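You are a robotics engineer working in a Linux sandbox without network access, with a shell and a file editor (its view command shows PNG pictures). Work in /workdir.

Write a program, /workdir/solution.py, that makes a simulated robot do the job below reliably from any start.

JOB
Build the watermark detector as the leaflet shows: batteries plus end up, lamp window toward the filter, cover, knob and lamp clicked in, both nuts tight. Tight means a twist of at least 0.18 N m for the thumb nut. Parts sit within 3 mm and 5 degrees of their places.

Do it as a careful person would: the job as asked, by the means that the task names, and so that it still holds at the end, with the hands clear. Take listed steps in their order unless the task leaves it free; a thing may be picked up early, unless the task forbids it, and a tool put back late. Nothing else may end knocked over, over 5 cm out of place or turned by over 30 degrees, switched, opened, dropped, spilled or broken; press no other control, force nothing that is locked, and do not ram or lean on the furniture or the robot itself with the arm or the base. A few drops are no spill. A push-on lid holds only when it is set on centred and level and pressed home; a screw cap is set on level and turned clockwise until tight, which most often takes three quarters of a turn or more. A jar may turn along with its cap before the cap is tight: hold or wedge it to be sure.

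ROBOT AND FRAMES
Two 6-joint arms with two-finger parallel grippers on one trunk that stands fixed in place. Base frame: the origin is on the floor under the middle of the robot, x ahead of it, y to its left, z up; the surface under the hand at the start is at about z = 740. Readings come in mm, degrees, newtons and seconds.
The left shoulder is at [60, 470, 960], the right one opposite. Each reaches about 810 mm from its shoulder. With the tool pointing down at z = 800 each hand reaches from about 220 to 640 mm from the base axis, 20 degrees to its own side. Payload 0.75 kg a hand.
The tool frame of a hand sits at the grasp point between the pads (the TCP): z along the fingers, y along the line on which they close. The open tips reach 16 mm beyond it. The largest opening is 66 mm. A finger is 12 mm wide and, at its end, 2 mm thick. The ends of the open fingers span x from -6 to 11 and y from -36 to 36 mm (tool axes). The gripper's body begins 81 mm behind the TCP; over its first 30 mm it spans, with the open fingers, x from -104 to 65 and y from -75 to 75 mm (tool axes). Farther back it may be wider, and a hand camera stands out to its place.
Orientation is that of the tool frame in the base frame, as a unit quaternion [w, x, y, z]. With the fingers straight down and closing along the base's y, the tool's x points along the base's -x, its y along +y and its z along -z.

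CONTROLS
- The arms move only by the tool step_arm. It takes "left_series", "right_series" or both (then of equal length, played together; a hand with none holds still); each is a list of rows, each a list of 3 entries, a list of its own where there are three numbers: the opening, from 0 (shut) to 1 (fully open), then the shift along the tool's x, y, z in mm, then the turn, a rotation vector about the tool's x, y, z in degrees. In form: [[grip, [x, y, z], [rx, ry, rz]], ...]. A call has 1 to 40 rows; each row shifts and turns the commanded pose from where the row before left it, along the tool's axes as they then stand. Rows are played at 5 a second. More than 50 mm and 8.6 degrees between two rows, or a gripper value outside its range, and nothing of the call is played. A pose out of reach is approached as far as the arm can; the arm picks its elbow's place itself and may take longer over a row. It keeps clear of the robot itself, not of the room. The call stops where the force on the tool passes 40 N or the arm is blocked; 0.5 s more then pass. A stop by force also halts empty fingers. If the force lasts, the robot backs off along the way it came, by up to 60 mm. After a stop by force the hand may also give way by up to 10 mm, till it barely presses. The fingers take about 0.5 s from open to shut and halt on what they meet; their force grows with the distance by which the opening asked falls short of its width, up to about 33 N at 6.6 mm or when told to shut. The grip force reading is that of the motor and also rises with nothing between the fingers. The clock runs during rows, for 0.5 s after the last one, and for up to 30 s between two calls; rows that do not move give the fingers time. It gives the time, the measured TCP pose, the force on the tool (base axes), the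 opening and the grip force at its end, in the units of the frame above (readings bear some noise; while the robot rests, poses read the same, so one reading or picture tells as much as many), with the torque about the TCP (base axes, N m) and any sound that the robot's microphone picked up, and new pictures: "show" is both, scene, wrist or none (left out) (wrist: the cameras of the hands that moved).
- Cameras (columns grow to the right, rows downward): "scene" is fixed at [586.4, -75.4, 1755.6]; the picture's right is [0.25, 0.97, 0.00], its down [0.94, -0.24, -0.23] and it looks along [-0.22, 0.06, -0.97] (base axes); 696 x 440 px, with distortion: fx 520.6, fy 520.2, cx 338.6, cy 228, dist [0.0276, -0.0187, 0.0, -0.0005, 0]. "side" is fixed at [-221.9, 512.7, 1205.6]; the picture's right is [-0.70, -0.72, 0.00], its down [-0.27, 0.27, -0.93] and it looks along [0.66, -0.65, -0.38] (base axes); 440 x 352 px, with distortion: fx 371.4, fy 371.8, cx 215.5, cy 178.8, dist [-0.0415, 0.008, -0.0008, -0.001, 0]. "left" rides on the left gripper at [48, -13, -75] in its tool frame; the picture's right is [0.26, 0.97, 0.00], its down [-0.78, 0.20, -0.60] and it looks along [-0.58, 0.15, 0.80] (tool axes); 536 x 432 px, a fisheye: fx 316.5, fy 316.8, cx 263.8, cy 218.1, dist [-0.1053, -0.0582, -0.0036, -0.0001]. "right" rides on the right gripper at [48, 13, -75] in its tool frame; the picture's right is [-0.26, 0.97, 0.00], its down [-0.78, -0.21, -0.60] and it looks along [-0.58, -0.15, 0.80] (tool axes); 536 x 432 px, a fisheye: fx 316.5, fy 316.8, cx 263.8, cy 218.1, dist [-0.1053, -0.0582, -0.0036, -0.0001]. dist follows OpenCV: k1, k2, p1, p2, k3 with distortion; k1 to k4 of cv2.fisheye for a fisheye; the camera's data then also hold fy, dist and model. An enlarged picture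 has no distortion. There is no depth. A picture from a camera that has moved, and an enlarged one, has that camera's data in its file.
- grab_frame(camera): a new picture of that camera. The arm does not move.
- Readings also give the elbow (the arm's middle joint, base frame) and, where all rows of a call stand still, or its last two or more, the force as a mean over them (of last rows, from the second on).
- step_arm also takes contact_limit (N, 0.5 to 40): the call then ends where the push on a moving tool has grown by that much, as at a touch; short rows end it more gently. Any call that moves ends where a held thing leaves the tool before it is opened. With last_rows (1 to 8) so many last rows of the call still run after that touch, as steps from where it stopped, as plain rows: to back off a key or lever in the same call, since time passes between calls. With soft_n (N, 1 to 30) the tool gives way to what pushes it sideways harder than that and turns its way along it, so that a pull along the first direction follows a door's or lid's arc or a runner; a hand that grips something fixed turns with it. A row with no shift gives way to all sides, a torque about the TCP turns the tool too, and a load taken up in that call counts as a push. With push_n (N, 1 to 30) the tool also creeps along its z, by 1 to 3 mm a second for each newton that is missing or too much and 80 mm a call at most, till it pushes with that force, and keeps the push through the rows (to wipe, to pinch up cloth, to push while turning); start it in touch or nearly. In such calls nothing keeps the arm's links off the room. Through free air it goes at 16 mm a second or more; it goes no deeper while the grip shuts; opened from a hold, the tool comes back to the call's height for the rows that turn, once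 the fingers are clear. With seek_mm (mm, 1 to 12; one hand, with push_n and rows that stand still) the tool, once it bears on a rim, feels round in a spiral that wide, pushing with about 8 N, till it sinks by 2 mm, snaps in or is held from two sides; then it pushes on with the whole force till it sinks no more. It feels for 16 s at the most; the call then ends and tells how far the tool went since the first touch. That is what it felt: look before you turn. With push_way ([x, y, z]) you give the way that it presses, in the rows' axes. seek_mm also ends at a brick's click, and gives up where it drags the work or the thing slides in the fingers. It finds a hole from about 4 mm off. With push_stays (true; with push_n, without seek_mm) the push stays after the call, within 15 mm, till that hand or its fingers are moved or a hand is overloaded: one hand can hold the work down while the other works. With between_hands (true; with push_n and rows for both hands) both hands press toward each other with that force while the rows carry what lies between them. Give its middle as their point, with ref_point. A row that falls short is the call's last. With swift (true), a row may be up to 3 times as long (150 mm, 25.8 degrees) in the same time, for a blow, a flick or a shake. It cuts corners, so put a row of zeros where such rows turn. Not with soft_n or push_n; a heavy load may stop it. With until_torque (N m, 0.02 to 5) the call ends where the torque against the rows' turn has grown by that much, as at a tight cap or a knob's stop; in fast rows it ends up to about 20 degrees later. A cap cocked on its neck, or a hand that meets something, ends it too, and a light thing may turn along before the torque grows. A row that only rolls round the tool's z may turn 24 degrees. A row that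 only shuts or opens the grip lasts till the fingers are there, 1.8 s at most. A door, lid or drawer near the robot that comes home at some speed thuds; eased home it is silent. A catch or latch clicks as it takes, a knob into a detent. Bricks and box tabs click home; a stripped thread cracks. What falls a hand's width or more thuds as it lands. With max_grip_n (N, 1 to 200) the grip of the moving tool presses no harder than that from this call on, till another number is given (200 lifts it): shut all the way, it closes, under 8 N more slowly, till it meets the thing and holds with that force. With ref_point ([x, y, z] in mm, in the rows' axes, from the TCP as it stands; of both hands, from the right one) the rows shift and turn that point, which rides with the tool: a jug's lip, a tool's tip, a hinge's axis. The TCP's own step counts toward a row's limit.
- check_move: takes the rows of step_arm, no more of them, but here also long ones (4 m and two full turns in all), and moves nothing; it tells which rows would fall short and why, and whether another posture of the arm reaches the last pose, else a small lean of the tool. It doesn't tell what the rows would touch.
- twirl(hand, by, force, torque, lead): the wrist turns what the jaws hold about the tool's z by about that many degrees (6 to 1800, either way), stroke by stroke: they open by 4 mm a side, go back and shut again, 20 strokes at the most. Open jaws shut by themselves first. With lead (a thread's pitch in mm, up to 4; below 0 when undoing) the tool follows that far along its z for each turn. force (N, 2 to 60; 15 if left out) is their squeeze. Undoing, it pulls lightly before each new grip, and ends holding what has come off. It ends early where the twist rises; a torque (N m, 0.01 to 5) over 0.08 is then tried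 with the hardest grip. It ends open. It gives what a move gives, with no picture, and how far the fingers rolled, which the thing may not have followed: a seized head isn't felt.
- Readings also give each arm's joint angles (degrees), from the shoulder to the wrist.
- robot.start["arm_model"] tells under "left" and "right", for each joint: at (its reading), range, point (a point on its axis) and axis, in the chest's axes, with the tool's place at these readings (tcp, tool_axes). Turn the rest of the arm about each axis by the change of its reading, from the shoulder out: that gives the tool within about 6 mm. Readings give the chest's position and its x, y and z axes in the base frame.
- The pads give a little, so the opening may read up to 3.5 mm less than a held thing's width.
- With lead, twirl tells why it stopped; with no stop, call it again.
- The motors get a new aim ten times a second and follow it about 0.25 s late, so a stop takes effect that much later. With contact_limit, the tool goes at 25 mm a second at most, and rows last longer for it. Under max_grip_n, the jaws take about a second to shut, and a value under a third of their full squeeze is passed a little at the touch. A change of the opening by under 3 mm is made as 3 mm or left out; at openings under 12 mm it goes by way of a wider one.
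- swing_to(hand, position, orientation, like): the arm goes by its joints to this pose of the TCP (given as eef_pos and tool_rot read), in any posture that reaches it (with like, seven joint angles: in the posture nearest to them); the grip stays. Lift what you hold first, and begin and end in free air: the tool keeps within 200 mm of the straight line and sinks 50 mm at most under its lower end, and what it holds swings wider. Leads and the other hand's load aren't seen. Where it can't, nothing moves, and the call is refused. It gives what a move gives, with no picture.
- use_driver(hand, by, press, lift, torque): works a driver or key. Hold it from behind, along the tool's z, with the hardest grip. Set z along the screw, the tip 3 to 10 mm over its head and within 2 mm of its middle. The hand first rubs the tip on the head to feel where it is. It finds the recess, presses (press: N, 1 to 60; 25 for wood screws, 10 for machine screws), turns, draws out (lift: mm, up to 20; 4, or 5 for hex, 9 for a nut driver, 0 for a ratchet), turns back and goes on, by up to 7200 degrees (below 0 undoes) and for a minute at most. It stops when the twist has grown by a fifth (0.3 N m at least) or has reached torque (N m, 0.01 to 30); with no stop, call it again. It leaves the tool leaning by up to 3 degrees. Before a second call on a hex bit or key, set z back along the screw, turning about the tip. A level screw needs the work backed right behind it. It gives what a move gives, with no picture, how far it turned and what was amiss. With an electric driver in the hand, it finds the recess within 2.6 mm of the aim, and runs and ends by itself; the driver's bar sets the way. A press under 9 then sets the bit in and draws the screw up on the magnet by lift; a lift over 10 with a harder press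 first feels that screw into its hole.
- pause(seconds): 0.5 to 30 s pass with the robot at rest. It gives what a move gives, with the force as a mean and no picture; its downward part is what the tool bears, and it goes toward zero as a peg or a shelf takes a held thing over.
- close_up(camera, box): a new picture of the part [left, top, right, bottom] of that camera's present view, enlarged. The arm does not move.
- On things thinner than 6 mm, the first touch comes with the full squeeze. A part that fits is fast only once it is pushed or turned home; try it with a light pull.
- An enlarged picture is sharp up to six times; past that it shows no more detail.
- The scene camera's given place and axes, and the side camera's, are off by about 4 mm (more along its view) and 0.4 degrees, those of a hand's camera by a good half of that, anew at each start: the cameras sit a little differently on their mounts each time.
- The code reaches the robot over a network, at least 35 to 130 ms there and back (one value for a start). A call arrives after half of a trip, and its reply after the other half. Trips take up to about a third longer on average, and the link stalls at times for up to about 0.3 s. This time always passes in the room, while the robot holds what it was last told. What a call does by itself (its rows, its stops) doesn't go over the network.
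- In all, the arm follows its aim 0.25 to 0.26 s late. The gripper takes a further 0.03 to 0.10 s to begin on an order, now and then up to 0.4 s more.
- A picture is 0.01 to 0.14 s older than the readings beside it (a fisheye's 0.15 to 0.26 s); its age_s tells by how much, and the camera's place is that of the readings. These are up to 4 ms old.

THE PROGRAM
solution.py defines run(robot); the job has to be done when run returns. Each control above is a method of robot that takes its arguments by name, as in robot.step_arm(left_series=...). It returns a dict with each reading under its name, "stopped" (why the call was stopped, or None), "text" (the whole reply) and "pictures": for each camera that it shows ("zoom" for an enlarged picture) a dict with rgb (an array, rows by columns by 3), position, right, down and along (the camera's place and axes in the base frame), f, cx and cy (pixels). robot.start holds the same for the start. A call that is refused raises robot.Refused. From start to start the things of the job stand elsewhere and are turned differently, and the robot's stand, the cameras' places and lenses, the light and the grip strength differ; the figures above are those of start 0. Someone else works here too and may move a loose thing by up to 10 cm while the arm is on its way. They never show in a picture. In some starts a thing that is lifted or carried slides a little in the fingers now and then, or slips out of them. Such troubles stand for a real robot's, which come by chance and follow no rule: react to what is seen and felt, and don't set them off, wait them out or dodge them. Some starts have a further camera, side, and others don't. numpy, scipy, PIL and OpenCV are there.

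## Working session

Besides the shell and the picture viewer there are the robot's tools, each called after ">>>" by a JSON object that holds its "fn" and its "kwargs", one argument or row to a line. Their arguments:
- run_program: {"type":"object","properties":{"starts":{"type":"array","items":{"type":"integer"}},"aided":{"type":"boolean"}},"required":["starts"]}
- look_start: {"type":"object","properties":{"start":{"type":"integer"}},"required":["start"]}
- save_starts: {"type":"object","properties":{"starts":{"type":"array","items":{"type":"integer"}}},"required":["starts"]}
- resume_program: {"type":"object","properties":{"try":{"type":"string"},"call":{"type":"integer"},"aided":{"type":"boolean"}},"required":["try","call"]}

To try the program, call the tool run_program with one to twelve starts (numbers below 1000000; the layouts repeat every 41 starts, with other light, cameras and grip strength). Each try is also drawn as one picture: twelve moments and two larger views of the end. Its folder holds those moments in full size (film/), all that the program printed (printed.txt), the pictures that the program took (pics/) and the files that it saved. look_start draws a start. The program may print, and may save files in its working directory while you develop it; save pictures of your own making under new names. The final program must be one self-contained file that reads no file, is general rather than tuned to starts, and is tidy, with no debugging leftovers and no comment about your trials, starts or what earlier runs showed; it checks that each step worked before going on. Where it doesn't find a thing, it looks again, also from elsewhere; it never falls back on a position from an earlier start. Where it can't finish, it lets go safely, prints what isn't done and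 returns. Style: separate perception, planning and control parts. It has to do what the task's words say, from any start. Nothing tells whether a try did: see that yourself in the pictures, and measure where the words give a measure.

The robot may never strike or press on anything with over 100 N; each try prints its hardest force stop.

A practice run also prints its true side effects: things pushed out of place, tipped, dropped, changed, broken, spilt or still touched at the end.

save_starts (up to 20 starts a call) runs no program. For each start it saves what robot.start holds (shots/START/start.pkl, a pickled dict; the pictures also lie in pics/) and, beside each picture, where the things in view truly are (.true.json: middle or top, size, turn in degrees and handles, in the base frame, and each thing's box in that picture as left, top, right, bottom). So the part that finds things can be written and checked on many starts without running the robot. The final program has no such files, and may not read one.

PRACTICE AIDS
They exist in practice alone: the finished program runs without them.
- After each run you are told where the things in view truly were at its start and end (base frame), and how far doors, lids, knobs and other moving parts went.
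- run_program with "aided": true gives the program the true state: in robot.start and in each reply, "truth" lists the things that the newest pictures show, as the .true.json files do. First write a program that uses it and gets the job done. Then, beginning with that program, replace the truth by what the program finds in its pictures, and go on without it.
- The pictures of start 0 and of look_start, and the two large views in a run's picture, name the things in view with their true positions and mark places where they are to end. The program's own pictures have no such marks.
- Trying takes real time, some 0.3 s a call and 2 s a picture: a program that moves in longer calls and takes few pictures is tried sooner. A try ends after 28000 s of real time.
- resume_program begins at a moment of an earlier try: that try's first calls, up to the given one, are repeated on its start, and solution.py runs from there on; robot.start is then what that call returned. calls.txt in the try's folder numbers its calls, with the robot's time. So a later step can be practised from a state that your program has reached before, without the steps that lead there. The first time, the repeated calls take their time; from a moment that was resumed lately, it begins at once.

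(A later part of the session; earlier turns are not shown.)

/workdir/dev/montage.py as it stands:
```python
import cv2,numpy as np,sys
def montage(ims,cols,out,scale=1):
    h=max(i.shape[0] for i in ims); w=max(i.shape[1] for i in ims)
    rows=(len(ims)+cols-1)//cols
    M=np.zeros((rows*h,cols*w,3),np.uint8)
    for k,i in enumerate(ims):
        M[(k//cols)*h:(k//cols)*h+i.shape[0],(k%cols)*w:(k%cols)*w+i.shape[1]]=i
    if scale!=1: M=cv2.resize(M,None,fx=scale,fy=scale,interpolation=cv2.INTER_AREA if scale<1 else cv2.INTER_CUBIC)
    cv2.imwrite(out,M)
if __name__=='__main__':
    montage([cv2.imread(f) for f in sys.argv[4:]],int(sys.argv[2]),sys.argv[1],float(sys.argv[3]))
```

>>> {"fn": "run_program", "kwargs": {
  "starts": [43,45,50,51,56,76,78,67],
  "aided": true
}}

```text
start 43: the program ran to its end; ended at 32 s after 26 calls; force stops 0; side effects: none; picture: runs/011_start43/film.png
truly, at the start (base frame, mm): detector case middle [511.0, -115.0, 792.0], turned -177.0 degrees; anvil plate middle [452.0, -248.0, 746.0], turned 145.0 degrees; stamp carrier middle [512.0, -329.0, 745.0], turned 81.0 degrees; acrylic block middle [308.0, -231.0, 754.0], turned 87.0 degrees; pressure bridge middle [616.0, -266.0, 744.0], turned -52.0 degrees; battery middle [359.0, -64.0, 765.0], turned -93.0 degrees; battery middle [359.0, 43.0, 765.0], turned 34.0 degrees; orange filter middle [514.0, 103.0, 775.0], turned -117.0 degrees; thumb nut middle [561.0, 20.0, 747.0], turned -98.0 degrees; thumb nut middle [659.0, -115.0, 747.0], turned -170.0 degrees; battery cover middle [427.0, 0.0, 760.0], turned 3.0 degrees; plug-in lamp middle [651.0, 63.0, 766.0], turned 118.0 degrees; dimmer knob middle [429.0, 134.0, 748.0], turned 100.0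 degrees; filter stand middle [514.0, 103.0, 748.0], turned -117.0 degrees; title plate middle [450.0, 365.0, 754.0], turned -90.0 degrees; cover rack middle [495.0, 365.0, 745.0], turned -90.0 degrees
truly, at the end (base frame, mm): detector case middle [511.0, -115.0, 792.0], turned -177.0 degrees; anvil plate middle [452.0, -248.0, 746.0], turned 145.0 degrees; stamp carrier middle [512.0, -329.0, 745.0], turned 81.0 degrees; acrylic block middle [308.0, -231.0, 754.0], turned 87.0 degrees; pressure bridge middle [616.0, -266.0, 744.0], turned -52.0 degrees; battery middle [359.0, -64.0, 765.0], turned -93.0 degrees; battery middle [359.0, 43.0, 765.0], turned 34.0 degrees; orange filter middle [514.0, 103.0, 775.0], turned -117.0 degrees; thumb nut middle [561.0, 20.0, 747.0], turned -98.0 degrees; thumb nut middle [659.0, -115.0, 747.0], turned -170.0 degrees; battery cover middle [427.0, 0.0, 760.0], turned 3.0 degrees; plug-in lamp middle [651.0, 63.0, 766.0], turned 118.0 degrees; dimmer knob middle [429.0, 134.0, 748.0], turned 100.0 degrees

start 45: the program ran to its end; ended at 35 s after 28 calls; force stops 0; side effects: none; picture: runs/011_start45/film.png
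truly, at the start (base frame, mm): detector case middle [449.0, -77.0, 792.0], turned -89.0 degrees; anvil plate middle [433.0, -355.0, 746.0], turned -81.0 degrees; stamp carrier middle [521.0, -284.0, 745.0], turned 30.0 degrees; acrylic block middle [293.0, -177.0, 754.0], turned -105.0 degrees; pressure bridge middle [300.0, -297.0, 744.0], turned -55.0 degrees; battery middle [350.0, 7.0, 765.0], turned 103.0 degrees; battery middle [618.0, 143.0, 765.0], turned -122.0 degrees; orange filter middle [464.0, 139.0, 775.0], turned -121.0 degrees; thumb nut middle [266.0, 112.0, 747.0], turned -68.0 degrees; thumb nut middle [448.0, 249.0, 747.0], turned -76.0 degrees; battery cover middle [590.0, -40.0, 760.0], turned 163.0 degrees; plug-in lamp middle [297.0, 57.0, 766.0], turned 83.0 degrees; dimmer knob middle [430.0, 69.0, 748.0], turned 113.0 degrees; filter stand middle [464.0, 139.0, 748.0], turned -121.0 degrees; title plate middle [400.0, 365.0, 754.0], turned -90.0 degrees; cover rack middle [445.0, 365.0, 745.0], turned -90.0 degrees
truly, at the end (base frame, mm): detector case middle [449.0, -77.0, 792.0], turned -89.0 degrees; anvil plate middle [433.0, -355.0, 746.0], turned -81.0 degrees; stamp carrier middle [521.0, -284.0, 745.0], turned 30.0 degrees; acrylic block middle [293.0, -177.0, 754.0], turned -105.0 degrees; pressure bridge middle [300.0, -297.0, 744.0], turned -55.0 degrees; battery middle [350.0, 7.0, 765.0], turned 103.0 degrees; battery middle [618.0, 143.0, 765.0], turned -122.0 degrees; orange filter middle [464.0, 139.0, 775.0], turned -121.0 degrees; thumb nut middle [266.0, 112.0, 747.0], turned -68.0 degrees; thumb nut middle [448.0, 249.0, 747.0], turned -76.0 degrees; battery cover middle [590.0, -40.0, 760.0], turned 163.0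 degrees; plug-in lamp middle [297.0, 57.0, 766.0], turned 83.0 degrees; dimmer knob middle [430.0, 69.0, 748.0], turned 113.0 degrees; title plate middle [400.0, 365.0, 754.0], turned -90.0 degrees

start 50: the program ran to its end; ended at 33 s after 28 calls; force stops 0; side effects: none; picture: runs/011_start50/film.png
truly, at the start (base frame, mm): detector case middle [573.0, -163.0, 792.0], turned -74.0 degrees; anvil plate middle [506.0, -381.0, 746.0], turned -108.0 degrees; stamp carrier middle [411.0, -411.0, 745.0], turned -117.0 degrees; acrylic block middle [406.0, -129.0, 754.0], turned 11.0 degrees; pressure bridge middle [667.0, -432.0, 744.0], turned 64.0 degrees; battery middle [312.0, 23.0, 765.0], turned 38.0 degrees; battery middle [303.0, -64.0, 765.0], turned 105.0 degrees; orange filter middle [597.0, 34.0, 775.0], turned -93.0 degrees; thumb nut middle [379.0, 100.0, 747.0], turned -23.0 degrees; thumb nut middle [412.0, -37.0, 747.0], turned -52.0 degrees; battery cover middle [377.0, -272.0, 760.0], turned 100.0 degrees; plug-in lamp middle [519.0, 12.0, 766.0], turned 7.0 degrees; dimmer knob middle [514.0, 102.0, 748.0], turned 42.0 degrees; title plate middle [450.0, 265.0, 754.0], turned -90.0 degrees; cover rack middle [495.0, 265.0, 745.0], turned -90.0 degrees
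truly, at the end (base frame, mm): detector case middle [573.0, -163.0, 792.0], turned -74.0 degrees; anvil plate middle [506.0, -381.0, 746.0], turned -108.0 degrees; stamp carrier middle [411.0, -411.0, 745.0], turned -117.0 degrees; acrylic block middle [406.0, -129.0, 754.0], turned 11.0 degrees; pressure bridge middle [667.0, -432.0, 744.0], turned 64.0 degrees; battery middle [312.0, 23.0, 765.0], turned 38.0 degrees; battery middle [303.0, -64.0, 765.0], turned 105.0 degrees; orange filter middle [597.0, 34.0, 775.0], turned -93.0 degrees; thumb nut middle [379.0, 100.0, 747.0], turned -23.0 degrees; thumb nut middle [412.0, -37.0, 747.0], turned -52.0 degrees; battery cover middle [377.0, -272.0, 760.0], turned 100.0 degrees; plug-in lamp middle [519.0, 12.0, 766.0], turned 7.0 degrees; dimmer knob middle [514.0, 102.0, 748.0], turned 42.0 degrees; title plate middle [450.0, 265.0, 754.0], turned -90.0 degrees; orange album leaf middle [393.0, 445.0, 753.0], turned -90.0 degrees

start 51: the program ran to its end; ended at 36 s after 28 calls; force stops 0; side effects: none; picture: runs/011_start51/film.png
truly, at the start (base frame, mm): detector case middle [500.0, -2.0, 792.0], turned 52.0 degrees; anvil plate middle [337.0, -153.0, 746.0], turned -18.0 degrees; stamp carrier middle [398.0, -307.0, 745.0], turned -33.0 degrees; acrylic block middle [308.0, -295.0, 754.0], turned -130.0 degrees; pressure bridge middle [544.0, -201.0, 744.0], turned -111.0 degrees; battery middle [289.0, -5.0, 765.0], turned -161.0 degrees; battery middle [321.0, 142.0, 765.0], turned 130.0 degrees; orange filter middle [547.0, 236.0, 775.0], turned -103.0 degrees; thumb nut middle [349.0, 13.0, 747.0], turned -107.0 degrees; thumb nut middle [396.0, 143.0, 747.0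], turned -116.0 degrees; battery cover middle [624.0, 341.0, 760.0], turned 143.0 degrees; plug-in lamp middle [305.0, 82.0, 766.0], turned 121.0 degrees; dimmer knob middle [336.0, -90.0, 748.0], turned -12.0 degrees; filter stand middle [547.0, 236.0, 748.0], turned -103.0 degrees; title plate middle [400.0, 415.0, 754.0], turned -90.0 degrees; cover rack middle [445.0, 415.0, 745.0], turned -90.0 degrees
truly, at the end (base frame, mm): detector case middle [500.0, -2.0, 792.0], turned 52.0 degrees; anvil plate middle [337.0, -153.0, 746.0], turned -18.0 degrees; stamp carrier middle [398.0, -307.0, 745.0], turned -33.0 degrees; acrylic block middle [308.0, -295.0, 754.0], turned -130.0 degrees; pressure bridge middle [544.0, -201.0, 744.0], turned -111.0 degrees; battery middle [289.0, -5.0, 765.0], turned -161.0 degrees; battery middle [321.0, 142.0, 765.0], turned 130.0 degrees; orange filter middle [547.0, 236.0, 775.0], turned -103.0 degrees; thumb nut middle [349.0, 13.0, 747.0], turned -107.0 degrees; thumb nut middle [396.0, 143.0, 747.0], turned -116.0 degrees; battery cover middle [624.0, 341.0, 760.0], turned 143.0 degrees; plug-in lamp middle [305.0, 82.0, 766.0], turned 121.0 degrees; dimmer knob middle [336.0, -90.0, 748.0], turned -12.0 degrees

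start 56: the program ran to its end; ended at 30 s after 27 calls; force stops 0; side effects: none; picture: runs/011_start56/film.png
truly, at the start (base frame, mm): detector case middle [521.0, 14.0, 792.0], turned -87.0 degrees; anvil plate middle [318.0, -108.0, 746.0], turned -97.0 degrees; stamp carrier middle [597.0, -351.0, 745.0], turned 87.0 degrees; acrylic block middle [597.0, -144.0, 754.0], turned -167.0 degrees; pressure bridge middle [400.0, -275.0, 744.0], turned 39.0 degrees; battery middle [400.0, 151.0, 765.0], turned -32.0 degrees; battery middle [484.0, 183.0, 765.0], turned -72.0 degrees; orange filter middle [712.0, 201.0, 775.0], turned -109.0 degrees; thumb nut middle [630.0, 85.0, 747.0], turned -126.0 degrees; thumb nut middle [311.0, -214.0, 747.0], turned 85.0 degrees; battery cover middle [391.0, 282.0, 760.0], turned 3.0 degrees; plug-in lamp middle [355.0, 73.0, 766.0], turned 174.0 degrees; dimmer knob middle [322.0, 27.0, 748.0], turned 88.0 degrees; title plate middle [450.0, 415.0, 754.0], turned -90.0 degrees; cover rack middle [495.0, 415.0, 745.0], turned -90.0 degrees; album cover middle [535.0, 415.0, 753.0], turned -90.0 degrees
truly, at the end (base frame, mm): detector case middle [521.0, 14.0, 792.0], turned -87.0 degrees; anvil plate middle [318.0, -108.0, 746.0], turned -97.0 degrees; stamp carrier middle [597.0, -351.0, 745.0], turned 87.0 degrees; acrylic block middle [597.0, -144.0, 754.0], turned -167.0 degrees; pressure bridge middle [400.0, -275.0, 744.0], turned 39.0 degrees; battery middle [400.0, 151.0, 765.0], turned -32.0 degrees; battery middle [484.0, 183.0, 765.0], turned -72.0 degrees; orange filter middle [712.0, 201.0, 775.0], turned -109.0 degrees; thumb nut middle [630.0, 85.0, 747.0], turned -126.0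 degrees; thumb nut middle [311.0, -214.0, 747.0], turned 85.0 degrees; battery cover middle [391.0, 282.0, 760.0], turned 3.0 degrees; plug-in lamp middle [355.0, 73.0, 766.0], turned 174.0 degrees; dimmer knob middle [322.0, 27.0, 748.0], turned 88.0 degrees

start 76: the program ran to its end; ended at 36 s after 28 calls; force stops 0; side effects: none; picture: runs/011_start76/film.png
truly, at the start (base frame, mm): detector case middle [457.0, -267.0, 792.0], turned -88.0 degrees; anvil plate middle [293.0, -338.0, 746.0], turned 86.0 degrees; stamp carrier middle [283.0, -462.0, 745.0], turned 120.0 degrees; acrylic block middle [384.0, -60.0, 754.0], turned 145.0 degrees; pressure bridge middle [497.0, -454.0, 744.0], turned 97.0 degrees; battery middle [278.0, -1.0, 765.0], turned -168.0 degrees; battery middle [444.0, 83.0, 765.0], turned -96.0 degrees; orange filter middle [624.0, 40.0, 775.0], turned -61.0 degrees; thumb nut middle [381.0, -131.0, 747.0], turned 80.0 degrees; thumb nut middle [311.0, -60.0, 747.0], turned -39.0 degrees; battery cover middle [490.0, -108.0, 760.0], turned -57.0 degrees; plug-in lamp middle [567.0, -148.0, 766.0], turned -107.0 degrees; dimmer knob middle [335.0, -214.0, 748.0], turned 120.0 degrees; title plate middle [400.0, 215.0, 754.0], turned -90.0 degrees; cover rack middle [445.0, 215.0, 745.0], turned -90.0 degrees; album cover middle [485.0, 215.0, 753.0], turned -90.0 degrees
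truly, at the end (base frame, mm): detector case middle [457.0, -267.0, 792.0], turned -88.0 degrees; anvil plate middle [293.0, -338.0, 746.0], turned 86.0 degrees; stamp carrier middle [283.0, -462.0, 745.0], turned 120.0 degrees; acrylic block middle [384.0, -60.0, 754.0], turned 145.0 degrees; pressure bridge middle [497.0, -454.0, 744.0], turned 97.0 degrees; battery middle [278.0, -1.0, 765.0], turned -168.0 degrees; battery middle [444.0, 83.0, 765.0], turned -96.0 degrees; orange filter middle [624.0, 40.0, 775.0], turned -61.0 degrees; thumb nut middle [381.0, -131.0, 747.0], turned 80.0 degrees; thumb nut middle [311.0, -60.0, 747.0], turned -39.0 degrees; battery cover middle [490.0, -108.0, 760.0], turned -57.0 degrees; plug-in lamp middle [567.0, -148.0, 766.0], turned -107.0 degrees; dimmer knob middle [335.0, -214.0, 748.0], turned 120.0 degrees; orange album leaf middle [343.0, 395.0, 753.0], turned -90.0 degrees; title plate middle [400.0, 215.0, 754.0], turned -90.0 degrees

start 78: the program ran to its end; ended at 33 s after 27 calls; force stops 0; side effects: none; picture: runs/011_start78/film.png
truly, at the start (base frame, mm): detector case middle [491.0, -181.0, 792.0], turned -95.0 degrees; anvil plate middle [397.0, -498.0, 746.0], turned -173.0 degrees; stamp carrier middle [416.0, -338.0, 745.0], turned 31.0 degrees; acrylic block middle [330.0, -43.0, 754.0], turned 125.0 degrees; pressure bridge middle [529.0, -427.0, 744.0], turned 43.0 degrees; battery middle [319.0, -194.0, 765.0], turned -39.0 degrees; battery middle [321.0, 141.0, 765.0], turned -54.0 degrees; orange filter middle [520.0, 129.0, 775.0], turned -106.0 degrees; thumb nut middle [603.0, -54.0, 747.0], turned -32.0 degrees; thumb nut middle [498.0, 20.0, 747.0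], turned 173.0 degrees; battery cover middle [425.0, -38.0, 760.0], turned -111.0 degrees; plug-in lamp middle [695.0, 104.0, 766.0], turned -107.0 degrees; dimmer knob middle [372.0, 24.0, 748.0], turned -9.0 degrees; title plate middle [450.0, 265.0, 754.0], turned -90.0 degrees; filter stand middle [520.0, 129.0, 748.0], turned -106.0 degrees; cover rack middle [495.0, 265.0, 745.0], turned -90.0 degrees
truly, at the end (base frame, mm): detector case middle [491.0, -181.0, 792.0], turned -95.0 degrees; anvil plate middle [397.0, -498.0, 746.0], turned -173.0 degrees; stamp carrier middle [416.0, -338.0, 745.0], turned 31.0 degrees; acrylic block middle [330.0, -43.0, 754.0], turned 125.0 degrees; pressure bridge middle [529.0, -427.0, 744.0], turned 43.0 degrees; battery middle [319.0, -194.0, 765.0], turned -39.0 degrees; battery middle [321.0, 141.0, 765.0], turned -54.0 degrees; orange filter middle [520.0, 129.0, 775.0], turned -106.0 degrees; thumb nut middle [603.0, -54.0, 747.0], turned -32.0 degrees; thumb nut middle [498.0, 20.0, 747.0], turned 173.0 degrees; battery cover middle [425.0, -38.0, 760.0], turned -111.0 degrees; plug-in lamp middle [695.0, 104.0, 766.0], turned -107.0 degrees; dimmer knob middle [372.0, 24.0, 748.0], turned -9.0 degrees

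start 67: the program ran to its end; ended at 35 s after 28 calls; force stops 0; side effects: none; picture: runs/011_start67/film.png
truly, at the start (base frame, mm): detector case middle [545.0, 30.0, 792.0], turned -168.0 degrees; anvil plate middle [345.0, -141.0, 746.0], turned -15.0 degrees; stamp carrier middle [436.0, -91.0, 745.0], turned -172.0 degrees; acrylic block middle [425.0, -282.0, 754.0], turned 135.0 degrees; pressure bridge middle [564.0, -130.0, 744.0], turned -111.0 degrees; battery middle [438.0, 218.0, 765.0], turned -163.0 degrees; battery middle [359.0, 45.0, 765.0], turned 134.0 degrees; orange filter middle [510.0, 253.0, 775.0], turned -78.0 degrees; thumb nut middle [385.0, 321.0, 747.0], turned -121.0 degrees; thumb nut middle [414.0, -199.0, 747.0], turned 151.0 degrees; battery cover middle [611.0, 179.0, 760.0], turned 145.0 degrees; plug-in lamp middle [668.0, 322.0, 766.0], turned 87.0 degrees; dimmer knob middle [566.0, 299.0, 748.0], turned 109.0 degrees; orange album leaf middle [393.0, 645.0, 753.0], turned -90.0 degrees; red album leaf middle [480.0, 645.0, 753.0], turned -90.0 degrees; leaf rack middle [480.0, 645.0, 745.0], turned -90.0 degrees
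truly, at the end (base frame, mm): detector case middle [545.0, 30.0, 792.0], turned -168.0 degrees; anvil plate middle [345.0, -141.0, 746.0], turned -15.0 degrees; stamp carrier middle [436.0, -91.0, 745.0], turned -172.0 degrees; acrylic block middle [425.0, -282.0, 754.0], turned 135.0 degrees; pressure bridge middle [564.0, -130.0, 744.0], turned -111.0 degrees; battery middle [438.0, 218.0, 765.0], turned -163.0 degrees; battery middle [359.0, 45.0, 765.0], turned 134.0 degrees; orange filter middle [510.0, 253.0, 775.0], turned -78.0 degrees; thumb nut middle [385.0, 321.0, 747.0], turned -121.0 degrees; thumb nut middle [414.0, -199.0, 747.0], turned 151.0 degrees; battery cover middle [611.0, 179.0, 760.0], turned 145.0 degrees; plug-in lamp middle [668.0, 322.0, 766.0], turned 87.0 degrees; dimmer knob middle [566.0, 299.0, 748.0], turned 109.0 degrees
```

```bash
cd /workdir; grep -h -v -E "^(left_|right_|chest|time)" runs/011*/out.txt | sort | uniq -c; cat > dev/v1.py <<'E'
import glob,pickle,sys
sys.path.insert(0,'dev')
from montage import montage
montage([pickle.load(open(f,'rb'))[1][1]['pictures']['scene']['rgb'][...,::-1] for f in sorted(glob.glob('runs/011*/log.pkl'))],3,'view/m.png',.8)
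E
python3 dev/v1.py
```

```text
      1 -10.60898340154364 is not a number from 0 to 696
```

View /workdir/view/m.png

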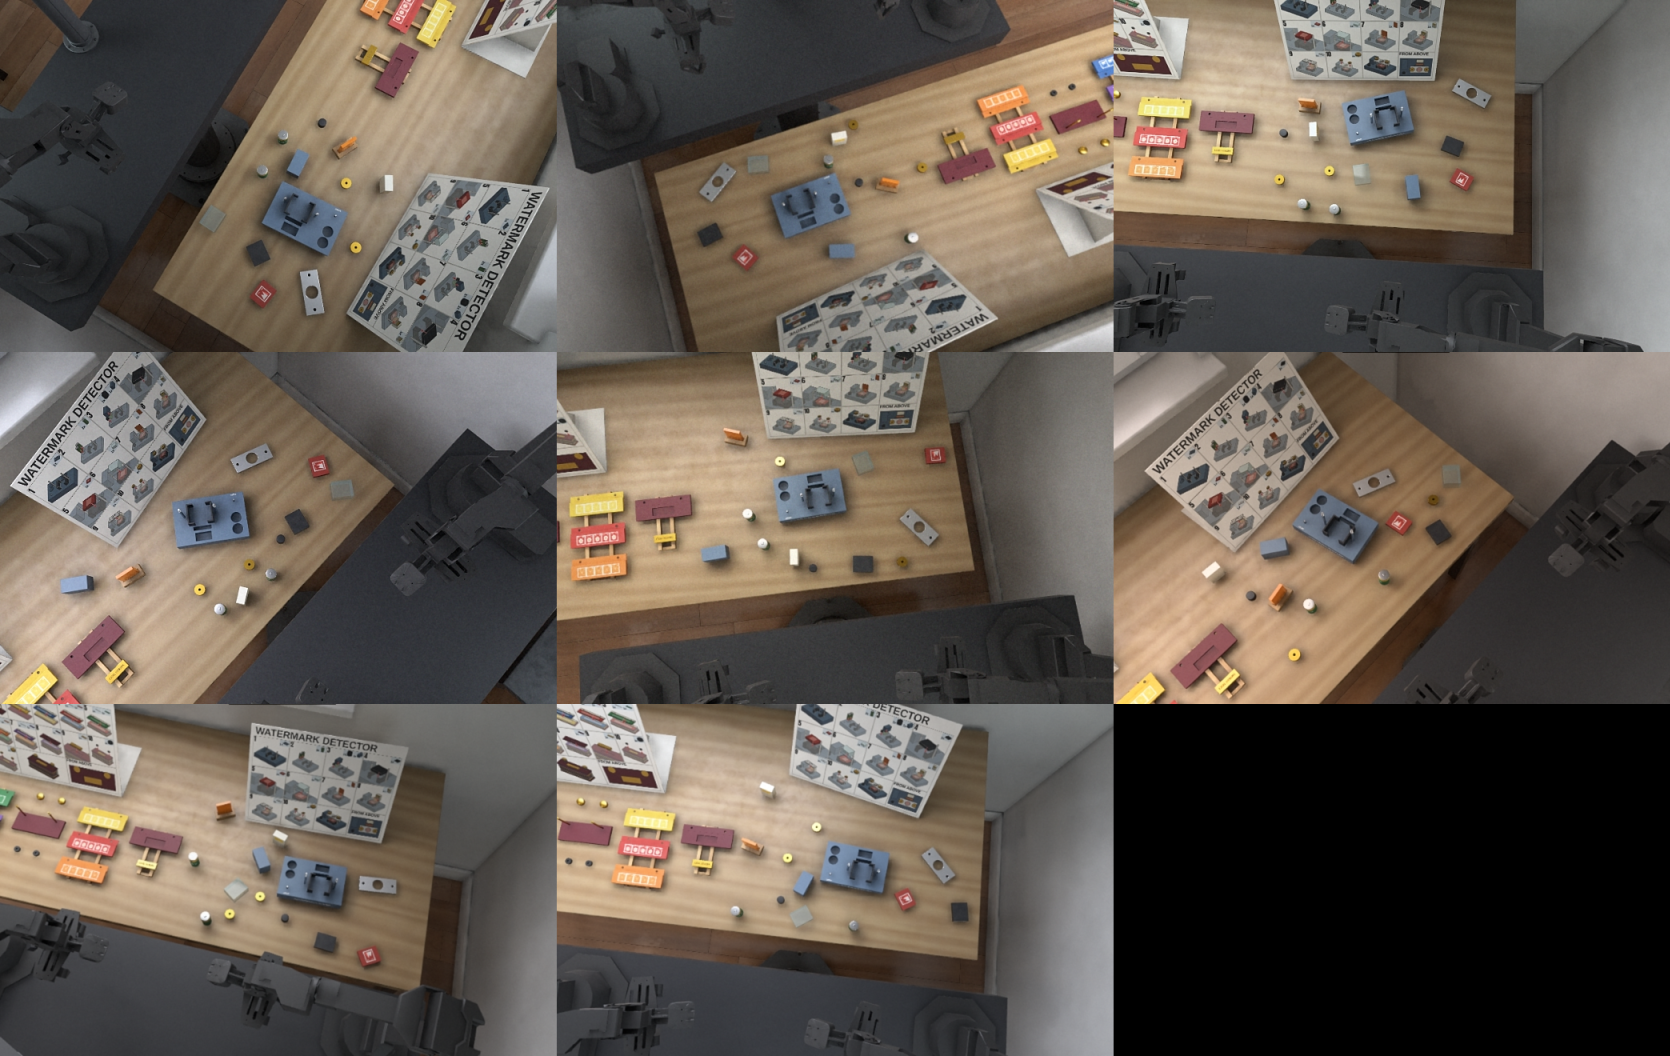

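```bash
cd /workdir && ls . src dev runs && cat src/a_geometry.py src/b_kinematics.py
```

```text
.:
dev
pics
runs
shots
solution.py
src
start0
view

dev:
arm1.py
ba1.py
base0.py
col1.py
err1.pkl
err1.py
err2.pkl
err3.py
fing1.py
fing2.py
fing3.py
fit0.py
kinfit.py
measure1.py
montage.py
plot.py
truth.py
v1.py

runs:
003_start1
004_start9
005_start0
006_start0
006_start11
006_start4
007_start0
007_start41
008_start0
008_start82
009_start0
010_start0
010_start123
011_start43
011_start45
011_start50
011_start51
011_start56
011_start67
011_start76
011_start78

src:
a_geometry.py
b_kinematics.py
c_models.py
d_tracking.py
"""Builds the watermark detector with two soft arms, guided by edge models of its parts.

Lengths are in mm and angles in degrees. A pose is a 4 x 4 matrix, and a thing's own frame
has its origin in the middle of its foot, with z up.
"""
import itertools
from dataclasses import dataclass, field

import cv2
import numpy as np
from scipy.spatial import ConvexHull
from scipy.spatial.transform import Rotation

# ======================================================================================
# Geometry
# ======================================================================================


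def unit(v):
    v = np.asarray(v, float)
    return v / np.maximum(np.linalg.norm(v, axis=-1, keepdims=True), 1e-9)


def wrap(angle, period=360.0):
    return (angle + period / 2) % period - period / 2


def shift(x=0.0, y=0.0, z=0.0):
    pose = np.eye(4)
    pose[:3, 3] = x, y, z
    return pose


def turn(x=0.0, y=0.0, z=0.0):
    """The pose that turns by a rotation vector."""
    pose = np.eye(4)
    pose[:3, :3] = cv2.Rodrigues(np.radians([float(x), float(y), float(z)]))[0]
    return pose


def pose_of(six):
    """A pose from a shift and a rotation vector."""
    pose = turn(*six[3:])
    pose[:3, 3] = six[:3]
    return pose


def six_of(pose):
    """The shift and the rotation vector of a pose."""
    return np.r_[pose[:3, 3], np.degrees(cv2.Rodrigues(pose[:3, :3].copy())[0].ravel())]


def inverse(pose):
    back = np.eye(4)
    back[:3, :3] = pose[:3, :3].T
    back[:3, 3] = -pose[:3, :3].T @ pose[:3, 3]
    return back


def apply(pose, points):
    return np.asarray(points, float) @ pose[:3, :3].T + pose[:3, 3]


def yaw_of(pose):
    return np.degrees(np.arctan2(pose[1, 0], pose[0, 0]))


def lean_of(pose):
    """The angle between a pose's z axis and the vertical line."""
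    return np.degrees(np.arccos(min(1.0, abs(pose[2, 2]))))


def upright(x, y, yaw, z):
    return pose_of([x, y, z, 0.0, 0.0, yaw])


def ring(radius, count):
    angles = np.arange(count) * 2 * np.pi / count
    return radius * np.c_[np.cos(angles), np.sin(angles)]


# ======================================================================================
# The robot's build
# ======================================================================================

SIDES = ("left", "right")
SHOULDER = {"left": np.array([60.0, 470.0, 960.0]), "right": np.array([60.0, -470.0, 960.0])}
UPPER_ARM, ELBOW_OFFSET, FOREARM, HAND = 300.0, 59.55, 300.0, 199.9
JOINT_LOW = np.array([-175.0, -104.0, 14.0, -175.0, 12.0, -175.0])
JOINT_HIGH = np.array([175.0, 70.0, 178.0, 175.0, 126.0, 175.0])
FULL_GAP = 66.0
TIP = 16.0


def joint_frames(side, q):
    """The frames of the six joints and of the tool."""
    waist = shift(*SHOULDER[side]) @ turn(z=q[0])
    shoulder = waist @ turn(y=q[1])
    elbow = shoulder @ pose_of([ELBOW_OFFSET, 0, UPPER_ARM, 0, q[2], 0])
    forearm = elbow @ pose_of([0, 0, FOREARM, 0, 0, q[3]])
    wrist = forearm @ turn(y=q[4])
    roll = wrist @ turn(z=q[5])
    return waist, shoulder, elbow, forearm, wrist, roll, roll @ shift(z=HAND)


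def tool_pose(side, q):
    return joint_frames(side, q)[-1]


def jacobian(side, q):
    """The tool's shift (mm) and turn (degrees) in base axes for a degree of each joint."""
    frames = joint_frames(side, q)
    axes = np.array([frame[:3, k] for frame, k in zip(frames, (2, 1, 1, 2, 1, 2))])
    levers = frames[-1][:3, 3] - np.array([frame[:3, 3] for frame in frames[:6]])
    return np.r_[np.radians(np.cross(axes, levers)).T, axes.T]


def joint_angles(side, pose):
    """The joint angles for a tool pose; the elbow is straight where it is too far."""
    wrist = pose[:3, 3] - HAND * pose[:3, 2] - SHOULDER[side]
    upper = np.hypot(UPPER_ARM, ELBOW_OFFSET)
    bend = np.arccos(np.clip((wrist @ wrist - upper**2 - FOREARM**2) / (2 * upper * FOREARM), -1, 1))
    slope = np.arctan2(np.hypot(*wrist[:2]), wrist[2])
    slope -= np.arctan2(FOREARM * np.sin(bend), upper + FOREARM * np.cos(bend))
    offset = np.arctan2(ELBOW_OFFSET, UPPER_ARM)
    arm = np.degrees([np.arctan2(wrist[1], wrist[0]), slope - offset, bend + offset])
    rest = (turn(z=arm[0]) @ turn(y=arm[1] + arm[2])).T @ pose
    return np.r_[arm, np.degrees([np.arctan2(rest[1, 2], rest[0, 2]),
                                  np.arccos(np.clip(rest[2, 2], -1, 1)),
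                                  np.arctan2(rest[2, 1], -rest[2, 0])])]


def joint_margin(side, pose):
    """How far the tightest joint is from its limit; below zero the pose is out of reach."""
    q = joint_angles(side, pose)
    return min((q - JOINT_LOW).min(), (JOINT_HIGH - q).min())
```

```bash
cd /workdir && cat src/c_models.py
```

```text
# ======================================================================================
# Models of the fingers and of the kit
# ======================================================================================

TABLE = 740.0
DECK = 30.0
BRACKET_TOP = 54.0
STUD_TOP = 104.0


def rectangle(x0, x1, y0, y1):
    return [(x0, y0), (x1, y0), (x1, y1), (x0, y1)]


def centred(width, depth, x=0.0, y=0.0):
    return rectangle(x - width / 2, x + width / 2, y - depth / 2, y + depth / 2)


class Solid:
    """A convex body."""

    def __init__(self, corners):
        self.corners = np.array(corners, float)
        self.planes = np.unique(ConvexHull(self.corners).equations.round(5), axis=0)

    def hides(self, points, eye, growth):
        """Whether the body, grown a little, cuts the line from each point to the eye."""
        near = points @ self.planes[:, :3].T + self.planes[:, 3] - growth
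        far = self.planes[:, :3] @ eye + self.planes[:, 3] - growth
        crossing = near / np.where(abs(near - far) < 1e-9, 1e-9, near - far)
        enters = np.where(near > 0, np.where(far > 0, 2.0, crossing), 0.0).max(axis=1)
        leaves = np.where((near <= 0) & (far > 0), crossing, 1.0).min(axis=1)
        return enters < leaves


class Shape:
    """The edges, the bulk and the colours of a rigid thing."""

    def __init__(self, spacing=3.0):
        self.spacing = spacing
        self.points, self.tangents = [], []
        self.rods, self.solids, self.patches = [], [], []

    def line(self, start, end):
        start, end = np.array(start, float), np.array(end, float)
        count = max(2, round(np.linalg.norm(end - start) / self.spacing))
        self.points.append(np.linspace(start, end, count + 2)[1:-1])
        self.tangents.append(np.tile(unit(end - start), (count, 1)))
        return self

    def outline(self, corners, z):
        for k, corner in enumerate(corners):
            self.line((*corners[k - 1], z), (*corner, z))
        return self

    def circle(self, radius, z, x=0.0, y=0.0):
        spokes = ring(1.0, max(10, round(2.4 * radius)))
        self.points.append(np.c_[spokes * radius + [x, y], np.full(len(spokes), z)])
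        self.tangents.append(np.c_[-spokes[:, 1], spokes[:, 0], np.zeros(len(spokes))])
        return self

    def bulk(self, corners, low, high):
        self.solids.append(Solid([(*corner, z) for corner in corners for z in (low, high)]))
        return self

    def cage(self, corners, low, high):
        for corner in corners:
            self.line((*corner, low), (*corner, high))
        return self.outline(corners, low).outline(corners, high)

    def box(self, width, depth, height):
        return self.cage(centred(width, depth), 0, height).bulk(centred(width, depth), 0, height)

    def rod(self, radius, low, high, x=0.0, y=0.0):
        self.rods.append((np.array([x, y]), radius, np.arange(low + 2, high - 1.5, 2.5)))
        return self.bulk(ring(radius, 16) + [x, y], low, high)

    def paint(self, colour, normal, xs, ys, zs):
        self.patches.append((colour, np.array(normal, float), np.array(list(itertools.product(xs, ys, zs)), float)))
        return self

    def paint_box(self, colour, size):
        for axis, sign in itertools.product(range(3), (-1, 1)):
            spans = [np.array([-0.38, 0.38]) * length for length in size]
            spans[axis] = np.array([sign * size[axis] / 2])
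            self.paint(colour, sign * np.eye(3)[axis], spans[0], spans[1], spans[2] + size[2] / 2)
        return self

    def paint_round(self, colour, radius, zs):
        for x, y in ring(1.0, 12):
            self.paint(colour, (x, y, 0), [radius * x], [radius * y], zs)
        return self

    def edges(self, eye):
        """Points on the edges, and on the outlines of rods as an eye sees them, with tangents."""
        points, tangents = list(self.points), list(self.tangents)
        for middle, radius, heights in self.rods:
            toward = eye[:2] - middle
            spread = np.arccos(radius / max(radius, np.hypot(*toward)))
            for angle in np.arctan2(toward[1], toward[0]) + np.array([-spread, spread]):
                foot = middle + radius * np.array([np.cos(angle), np.sin(angle)])
                points.append(np.c_[np.tile(foot, (len(heights), 1)), heights])
                tangents.append(np.tile([0.0, 0.0, 1.0], (len(heights), 1)))
        return np.concatenate(points), np.concatenate(tangents)

    def corners(self):
        return np.concatenate([solid.corners for solid in self.solids])


# Cross-sections of a finger: z, lowest and highest x, inner and outer y beyond half the gap.
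FINGER_SECTIONS = np.array([[TIP, -0.8, 9.2, 0.0, 1.7], [-40.0, -20.6, 20.2, 5.4, 25.6],
                            [-50.0, -24.0, 33.0, 6.3, 30.0], [-81.0, -30.0, 36.0, 6.3, 42.0]])


def fingers_shape(gap):
    shape = Shape(spacing=2.0)
    for sign in (1, -1):
        sections = [[(x, sign * (gap / 2 + y), z) for x, y in rectangle(*spans)] for z, *spans in FINGER_SECTIONS]
        shape.solids += [Solid(lower + upper) for lower, upper in zip(sections, sections[1:])]
        tip, root = np.array(sections[:2])
        shape.line(tip[0], tip[1]).line(tip[1], tip[0])
        for corner in range(3):
            shape.line(tip[corner], 0.25 * tip[corner] + 0.75 * root[corner])
    return shape


def case_shape():
    shape = Shape(spacing=4.0).box(184, 120, DECK)
    shape.paint("blue", (0, 0, 1), (-86, -40, 82), (-48, 0, 48), [DECK])
    shape.circle(13.75, DECK, -66, 6).circle(13.75, DECK, -66, 36).rod(3, DECK, 42, -66, -38)
    shape.outline(centred(45.6, 9.7, 22, 20), DECK).outline(centred(41.4, 21.7, 22, 42), DECK)
    for sign in (1, -1):
        half = [(16.4, 23), (16.4, 26.4), (31.6, 26.4), (31.6, -26.4), (16.4, -26.4), (16.4, -23), (28.2, -23), (28.2, 23)]
        corners = np.array(half) * [sign, 1] + [22, -14]
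        shape.cage(corners, DECK, BRACKET_TOP)
        for wall in ([0, 1, 2, 7], [2, 3, 6, 7], [3, 4, 5, 6]):
            shape.bulk(corners[wall], DECK - 1, BRACKET_TOP)
        shape.rod(2.9, DECK, STUD_TOP, 22 + 42 * sign, -14)
    return shape


def battery_shape():
    shape = Shape().rod(13, 0, 48).circle(13, 0).circle(13, 48).circle(3.2, 50)
    shape.paint_round("green", 13, (8, 30)).paint_round("yellow", 13, [42])
    return shape.paint("grey", (0, 0, 1), (-6, 6), (-6, 6), [48]).paint("grey", (0, 0, -1), (-6, 6), (-6, 6), [0])


def knob_shape():
    shape = Shape().rod(11, 0, 15.6).circle(11, 0).circle(10.8, 15.6).circle(3.5, 0)
    shape.paint("dark", (0, 0, 1), (-5, 5), (-5, 5), [16]).paint("dark", (0, 0, -1), (-5, 5), (-5, 5), [0])
    return shape.paint_round("dark", 11, [8])


def nut_shape():
    shape = Shape().rod(13.3, 3, 14).circle(13.3, 3).circle(13.3, 14).circle(3.1, 14)
    shape.circle(3.1, 0).circle(7, 0).bulk(ring(7, 12), 0, 3)
    shape.paint("brass", (0, 0, 1), (-6, 6), (-6, 6), [14]).paint("brass", (0, 0, -1), (-7, 7), (-7, 7), [3])
    return shape.paint_round("brass", 13.3, [8])


def cover_shape():
    return Shape().box(34, 64, 40).outline(centred(29, 59), 0).paint_box("blue", (34, 64, 40))


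def carrier_shape():
    shape = Shape().box(54, 44, 10).paint_box("red", (54, 44, 10))
    return shape.outline(centred(24, 30), 10)


def lamp_shape():
    shape = Shape().box(40, 20, 52).paint_box("pale", (40, 20, 52))
    shape.paint("yellow", (0, -1, 0), (-8, -3, 3, 8), [-10], (39, 42, 45))
    return shape.paint("pale", (0, 1, 0), (-8, -3, 3, 8), [10], (39, 42, 45))


def bridge_shape():
    shape = Shape().box(106, 44, 9).paint_box("grey", (106, 44, 9))
    return shape.circle(15, 9).circle(3.9, 9, 42).circle(3.9, 9, -42)


def leaflet_shape():
    shape = Shape(spacing=10.0)
    board = [(-210, 0, 1), (210, 0, 1), (210, 135, 265), (-210, 135, 265)]
    for k, corner in enumerate(board):
        shape.line(board[k - 1], corner)
    shape.solids.append(Solid(board + [(-210, 193, 0), (210, 193, 0)]))
    return shape


def plain_box(colour, *size):
    return size, Shape().box(*size).paint_box(colour, size)


@dataclass(eq=False)
class Kind:
    """A sort of thing. It looks the same in `turns` turns about its z axis."""
    name: str
    size: tuple
    shape: Shape
    turns: int = 2
    grip_height: float = 2.5
    opaque: bool = True

    @property
    def is_round(self):
        return self.turns > 2

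    @property
    def radius(self):
        return self.size[0] / 2 if self.is_round else np.hypot(*self.size[:2]) / 2

    @property
    def middle(self):
        return np.array([0.0, 0.0, self.size[2] / 2])

    def twins(self, pose):
        return [pose @ turn(z=360 * k / self.turns) for k in range(self.turns)]


CASE = Kind("detector case", (184, 120, DECK), case_shape(), turns=1)
BATTERY = Kind("battery", (26, 26, 50), battery_shape(), turns=24, grip_height=27)
KNOB = Kind("dimmer knob", (22, 22, 16), knob_shape(), turns=24, grip_height=4)
COVER = Kind("battery cover", (34, 64, 40), cover_shape(), grip_height=16)
ANVIL = Kind("anvil plate", *plain_box("dark", 54, 44, 12), grip_height=3)
CARRIER = Kind("stamp carrier", (54, 44, 10), carrier_shape())
BLOCK = Kind("acrylic block", *plain_box("clear", 54, 44, 28), grip_height=9, opaque=False)
FILTER = Kind("orange filter", *plain_box("orange", 44, 8, 62), grip_height=44)
LAMP = Kind("plug-in lamp", (40, 20, 52), lamp_shape(), turns=1, grip_height=30)
BRIDGE = Kind("pressure bridge", (106, 44, 9), bridge_shape())
NUT = Kind("thumb nut", (27, 27, 14), nut_shape(), turns=24, grip_height=4.5)
STAND = Kind("filter stand", (60, 32, 16), Shape().box(60, 32, 16))
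LEAFLET = Kind("leaflet", (420, 193, 265), leaflet_shape(), turns=1)
STAND_FLOOR = 4.0


@dataclass(eq=False)
class Socket:
    """A part's place on the case: its foot meets the mouth at `mouth` and is home at `seat`."""
    kind: Kind
    x: float
    y: float
    mouth: float
    seat: float
    clicks: bool = False

    def at(self, height):
        return shift(self.x, self.y, height)


# The steps of the leaflet, in its order.
SOCKETS = [
    Socket(BATTERY, -66, 36, DECK, 10), Socket(BATTERY, -66, 6, DECK, 10),
    Socket(KNOB, -66, -38, 42, DECK, clicks=True), Socket(COVER, -66, 21, 58, DECK, clicks=True),
    Socket(ANVIL, 22, -14, BRACKET_TOP, DECK), Socket(CARRIER, 22, -14, BRACKET_TOP, 42),
    Socket(BLOCK, 22, -14, BRACKET_TOP, 52), Socket(FILTER, 22, 20, DECK, 10),
    Socket(LAMP, 22, 42, DECK, 10, clicks=True), Socket(BRIDGE, 22, -14, STUD_TOP, 80),
    Socket(NUT, -20, -14, STUD_TOP, 89), Socket(NUT, 64, -14, STUD_TOP, 89),
]
```

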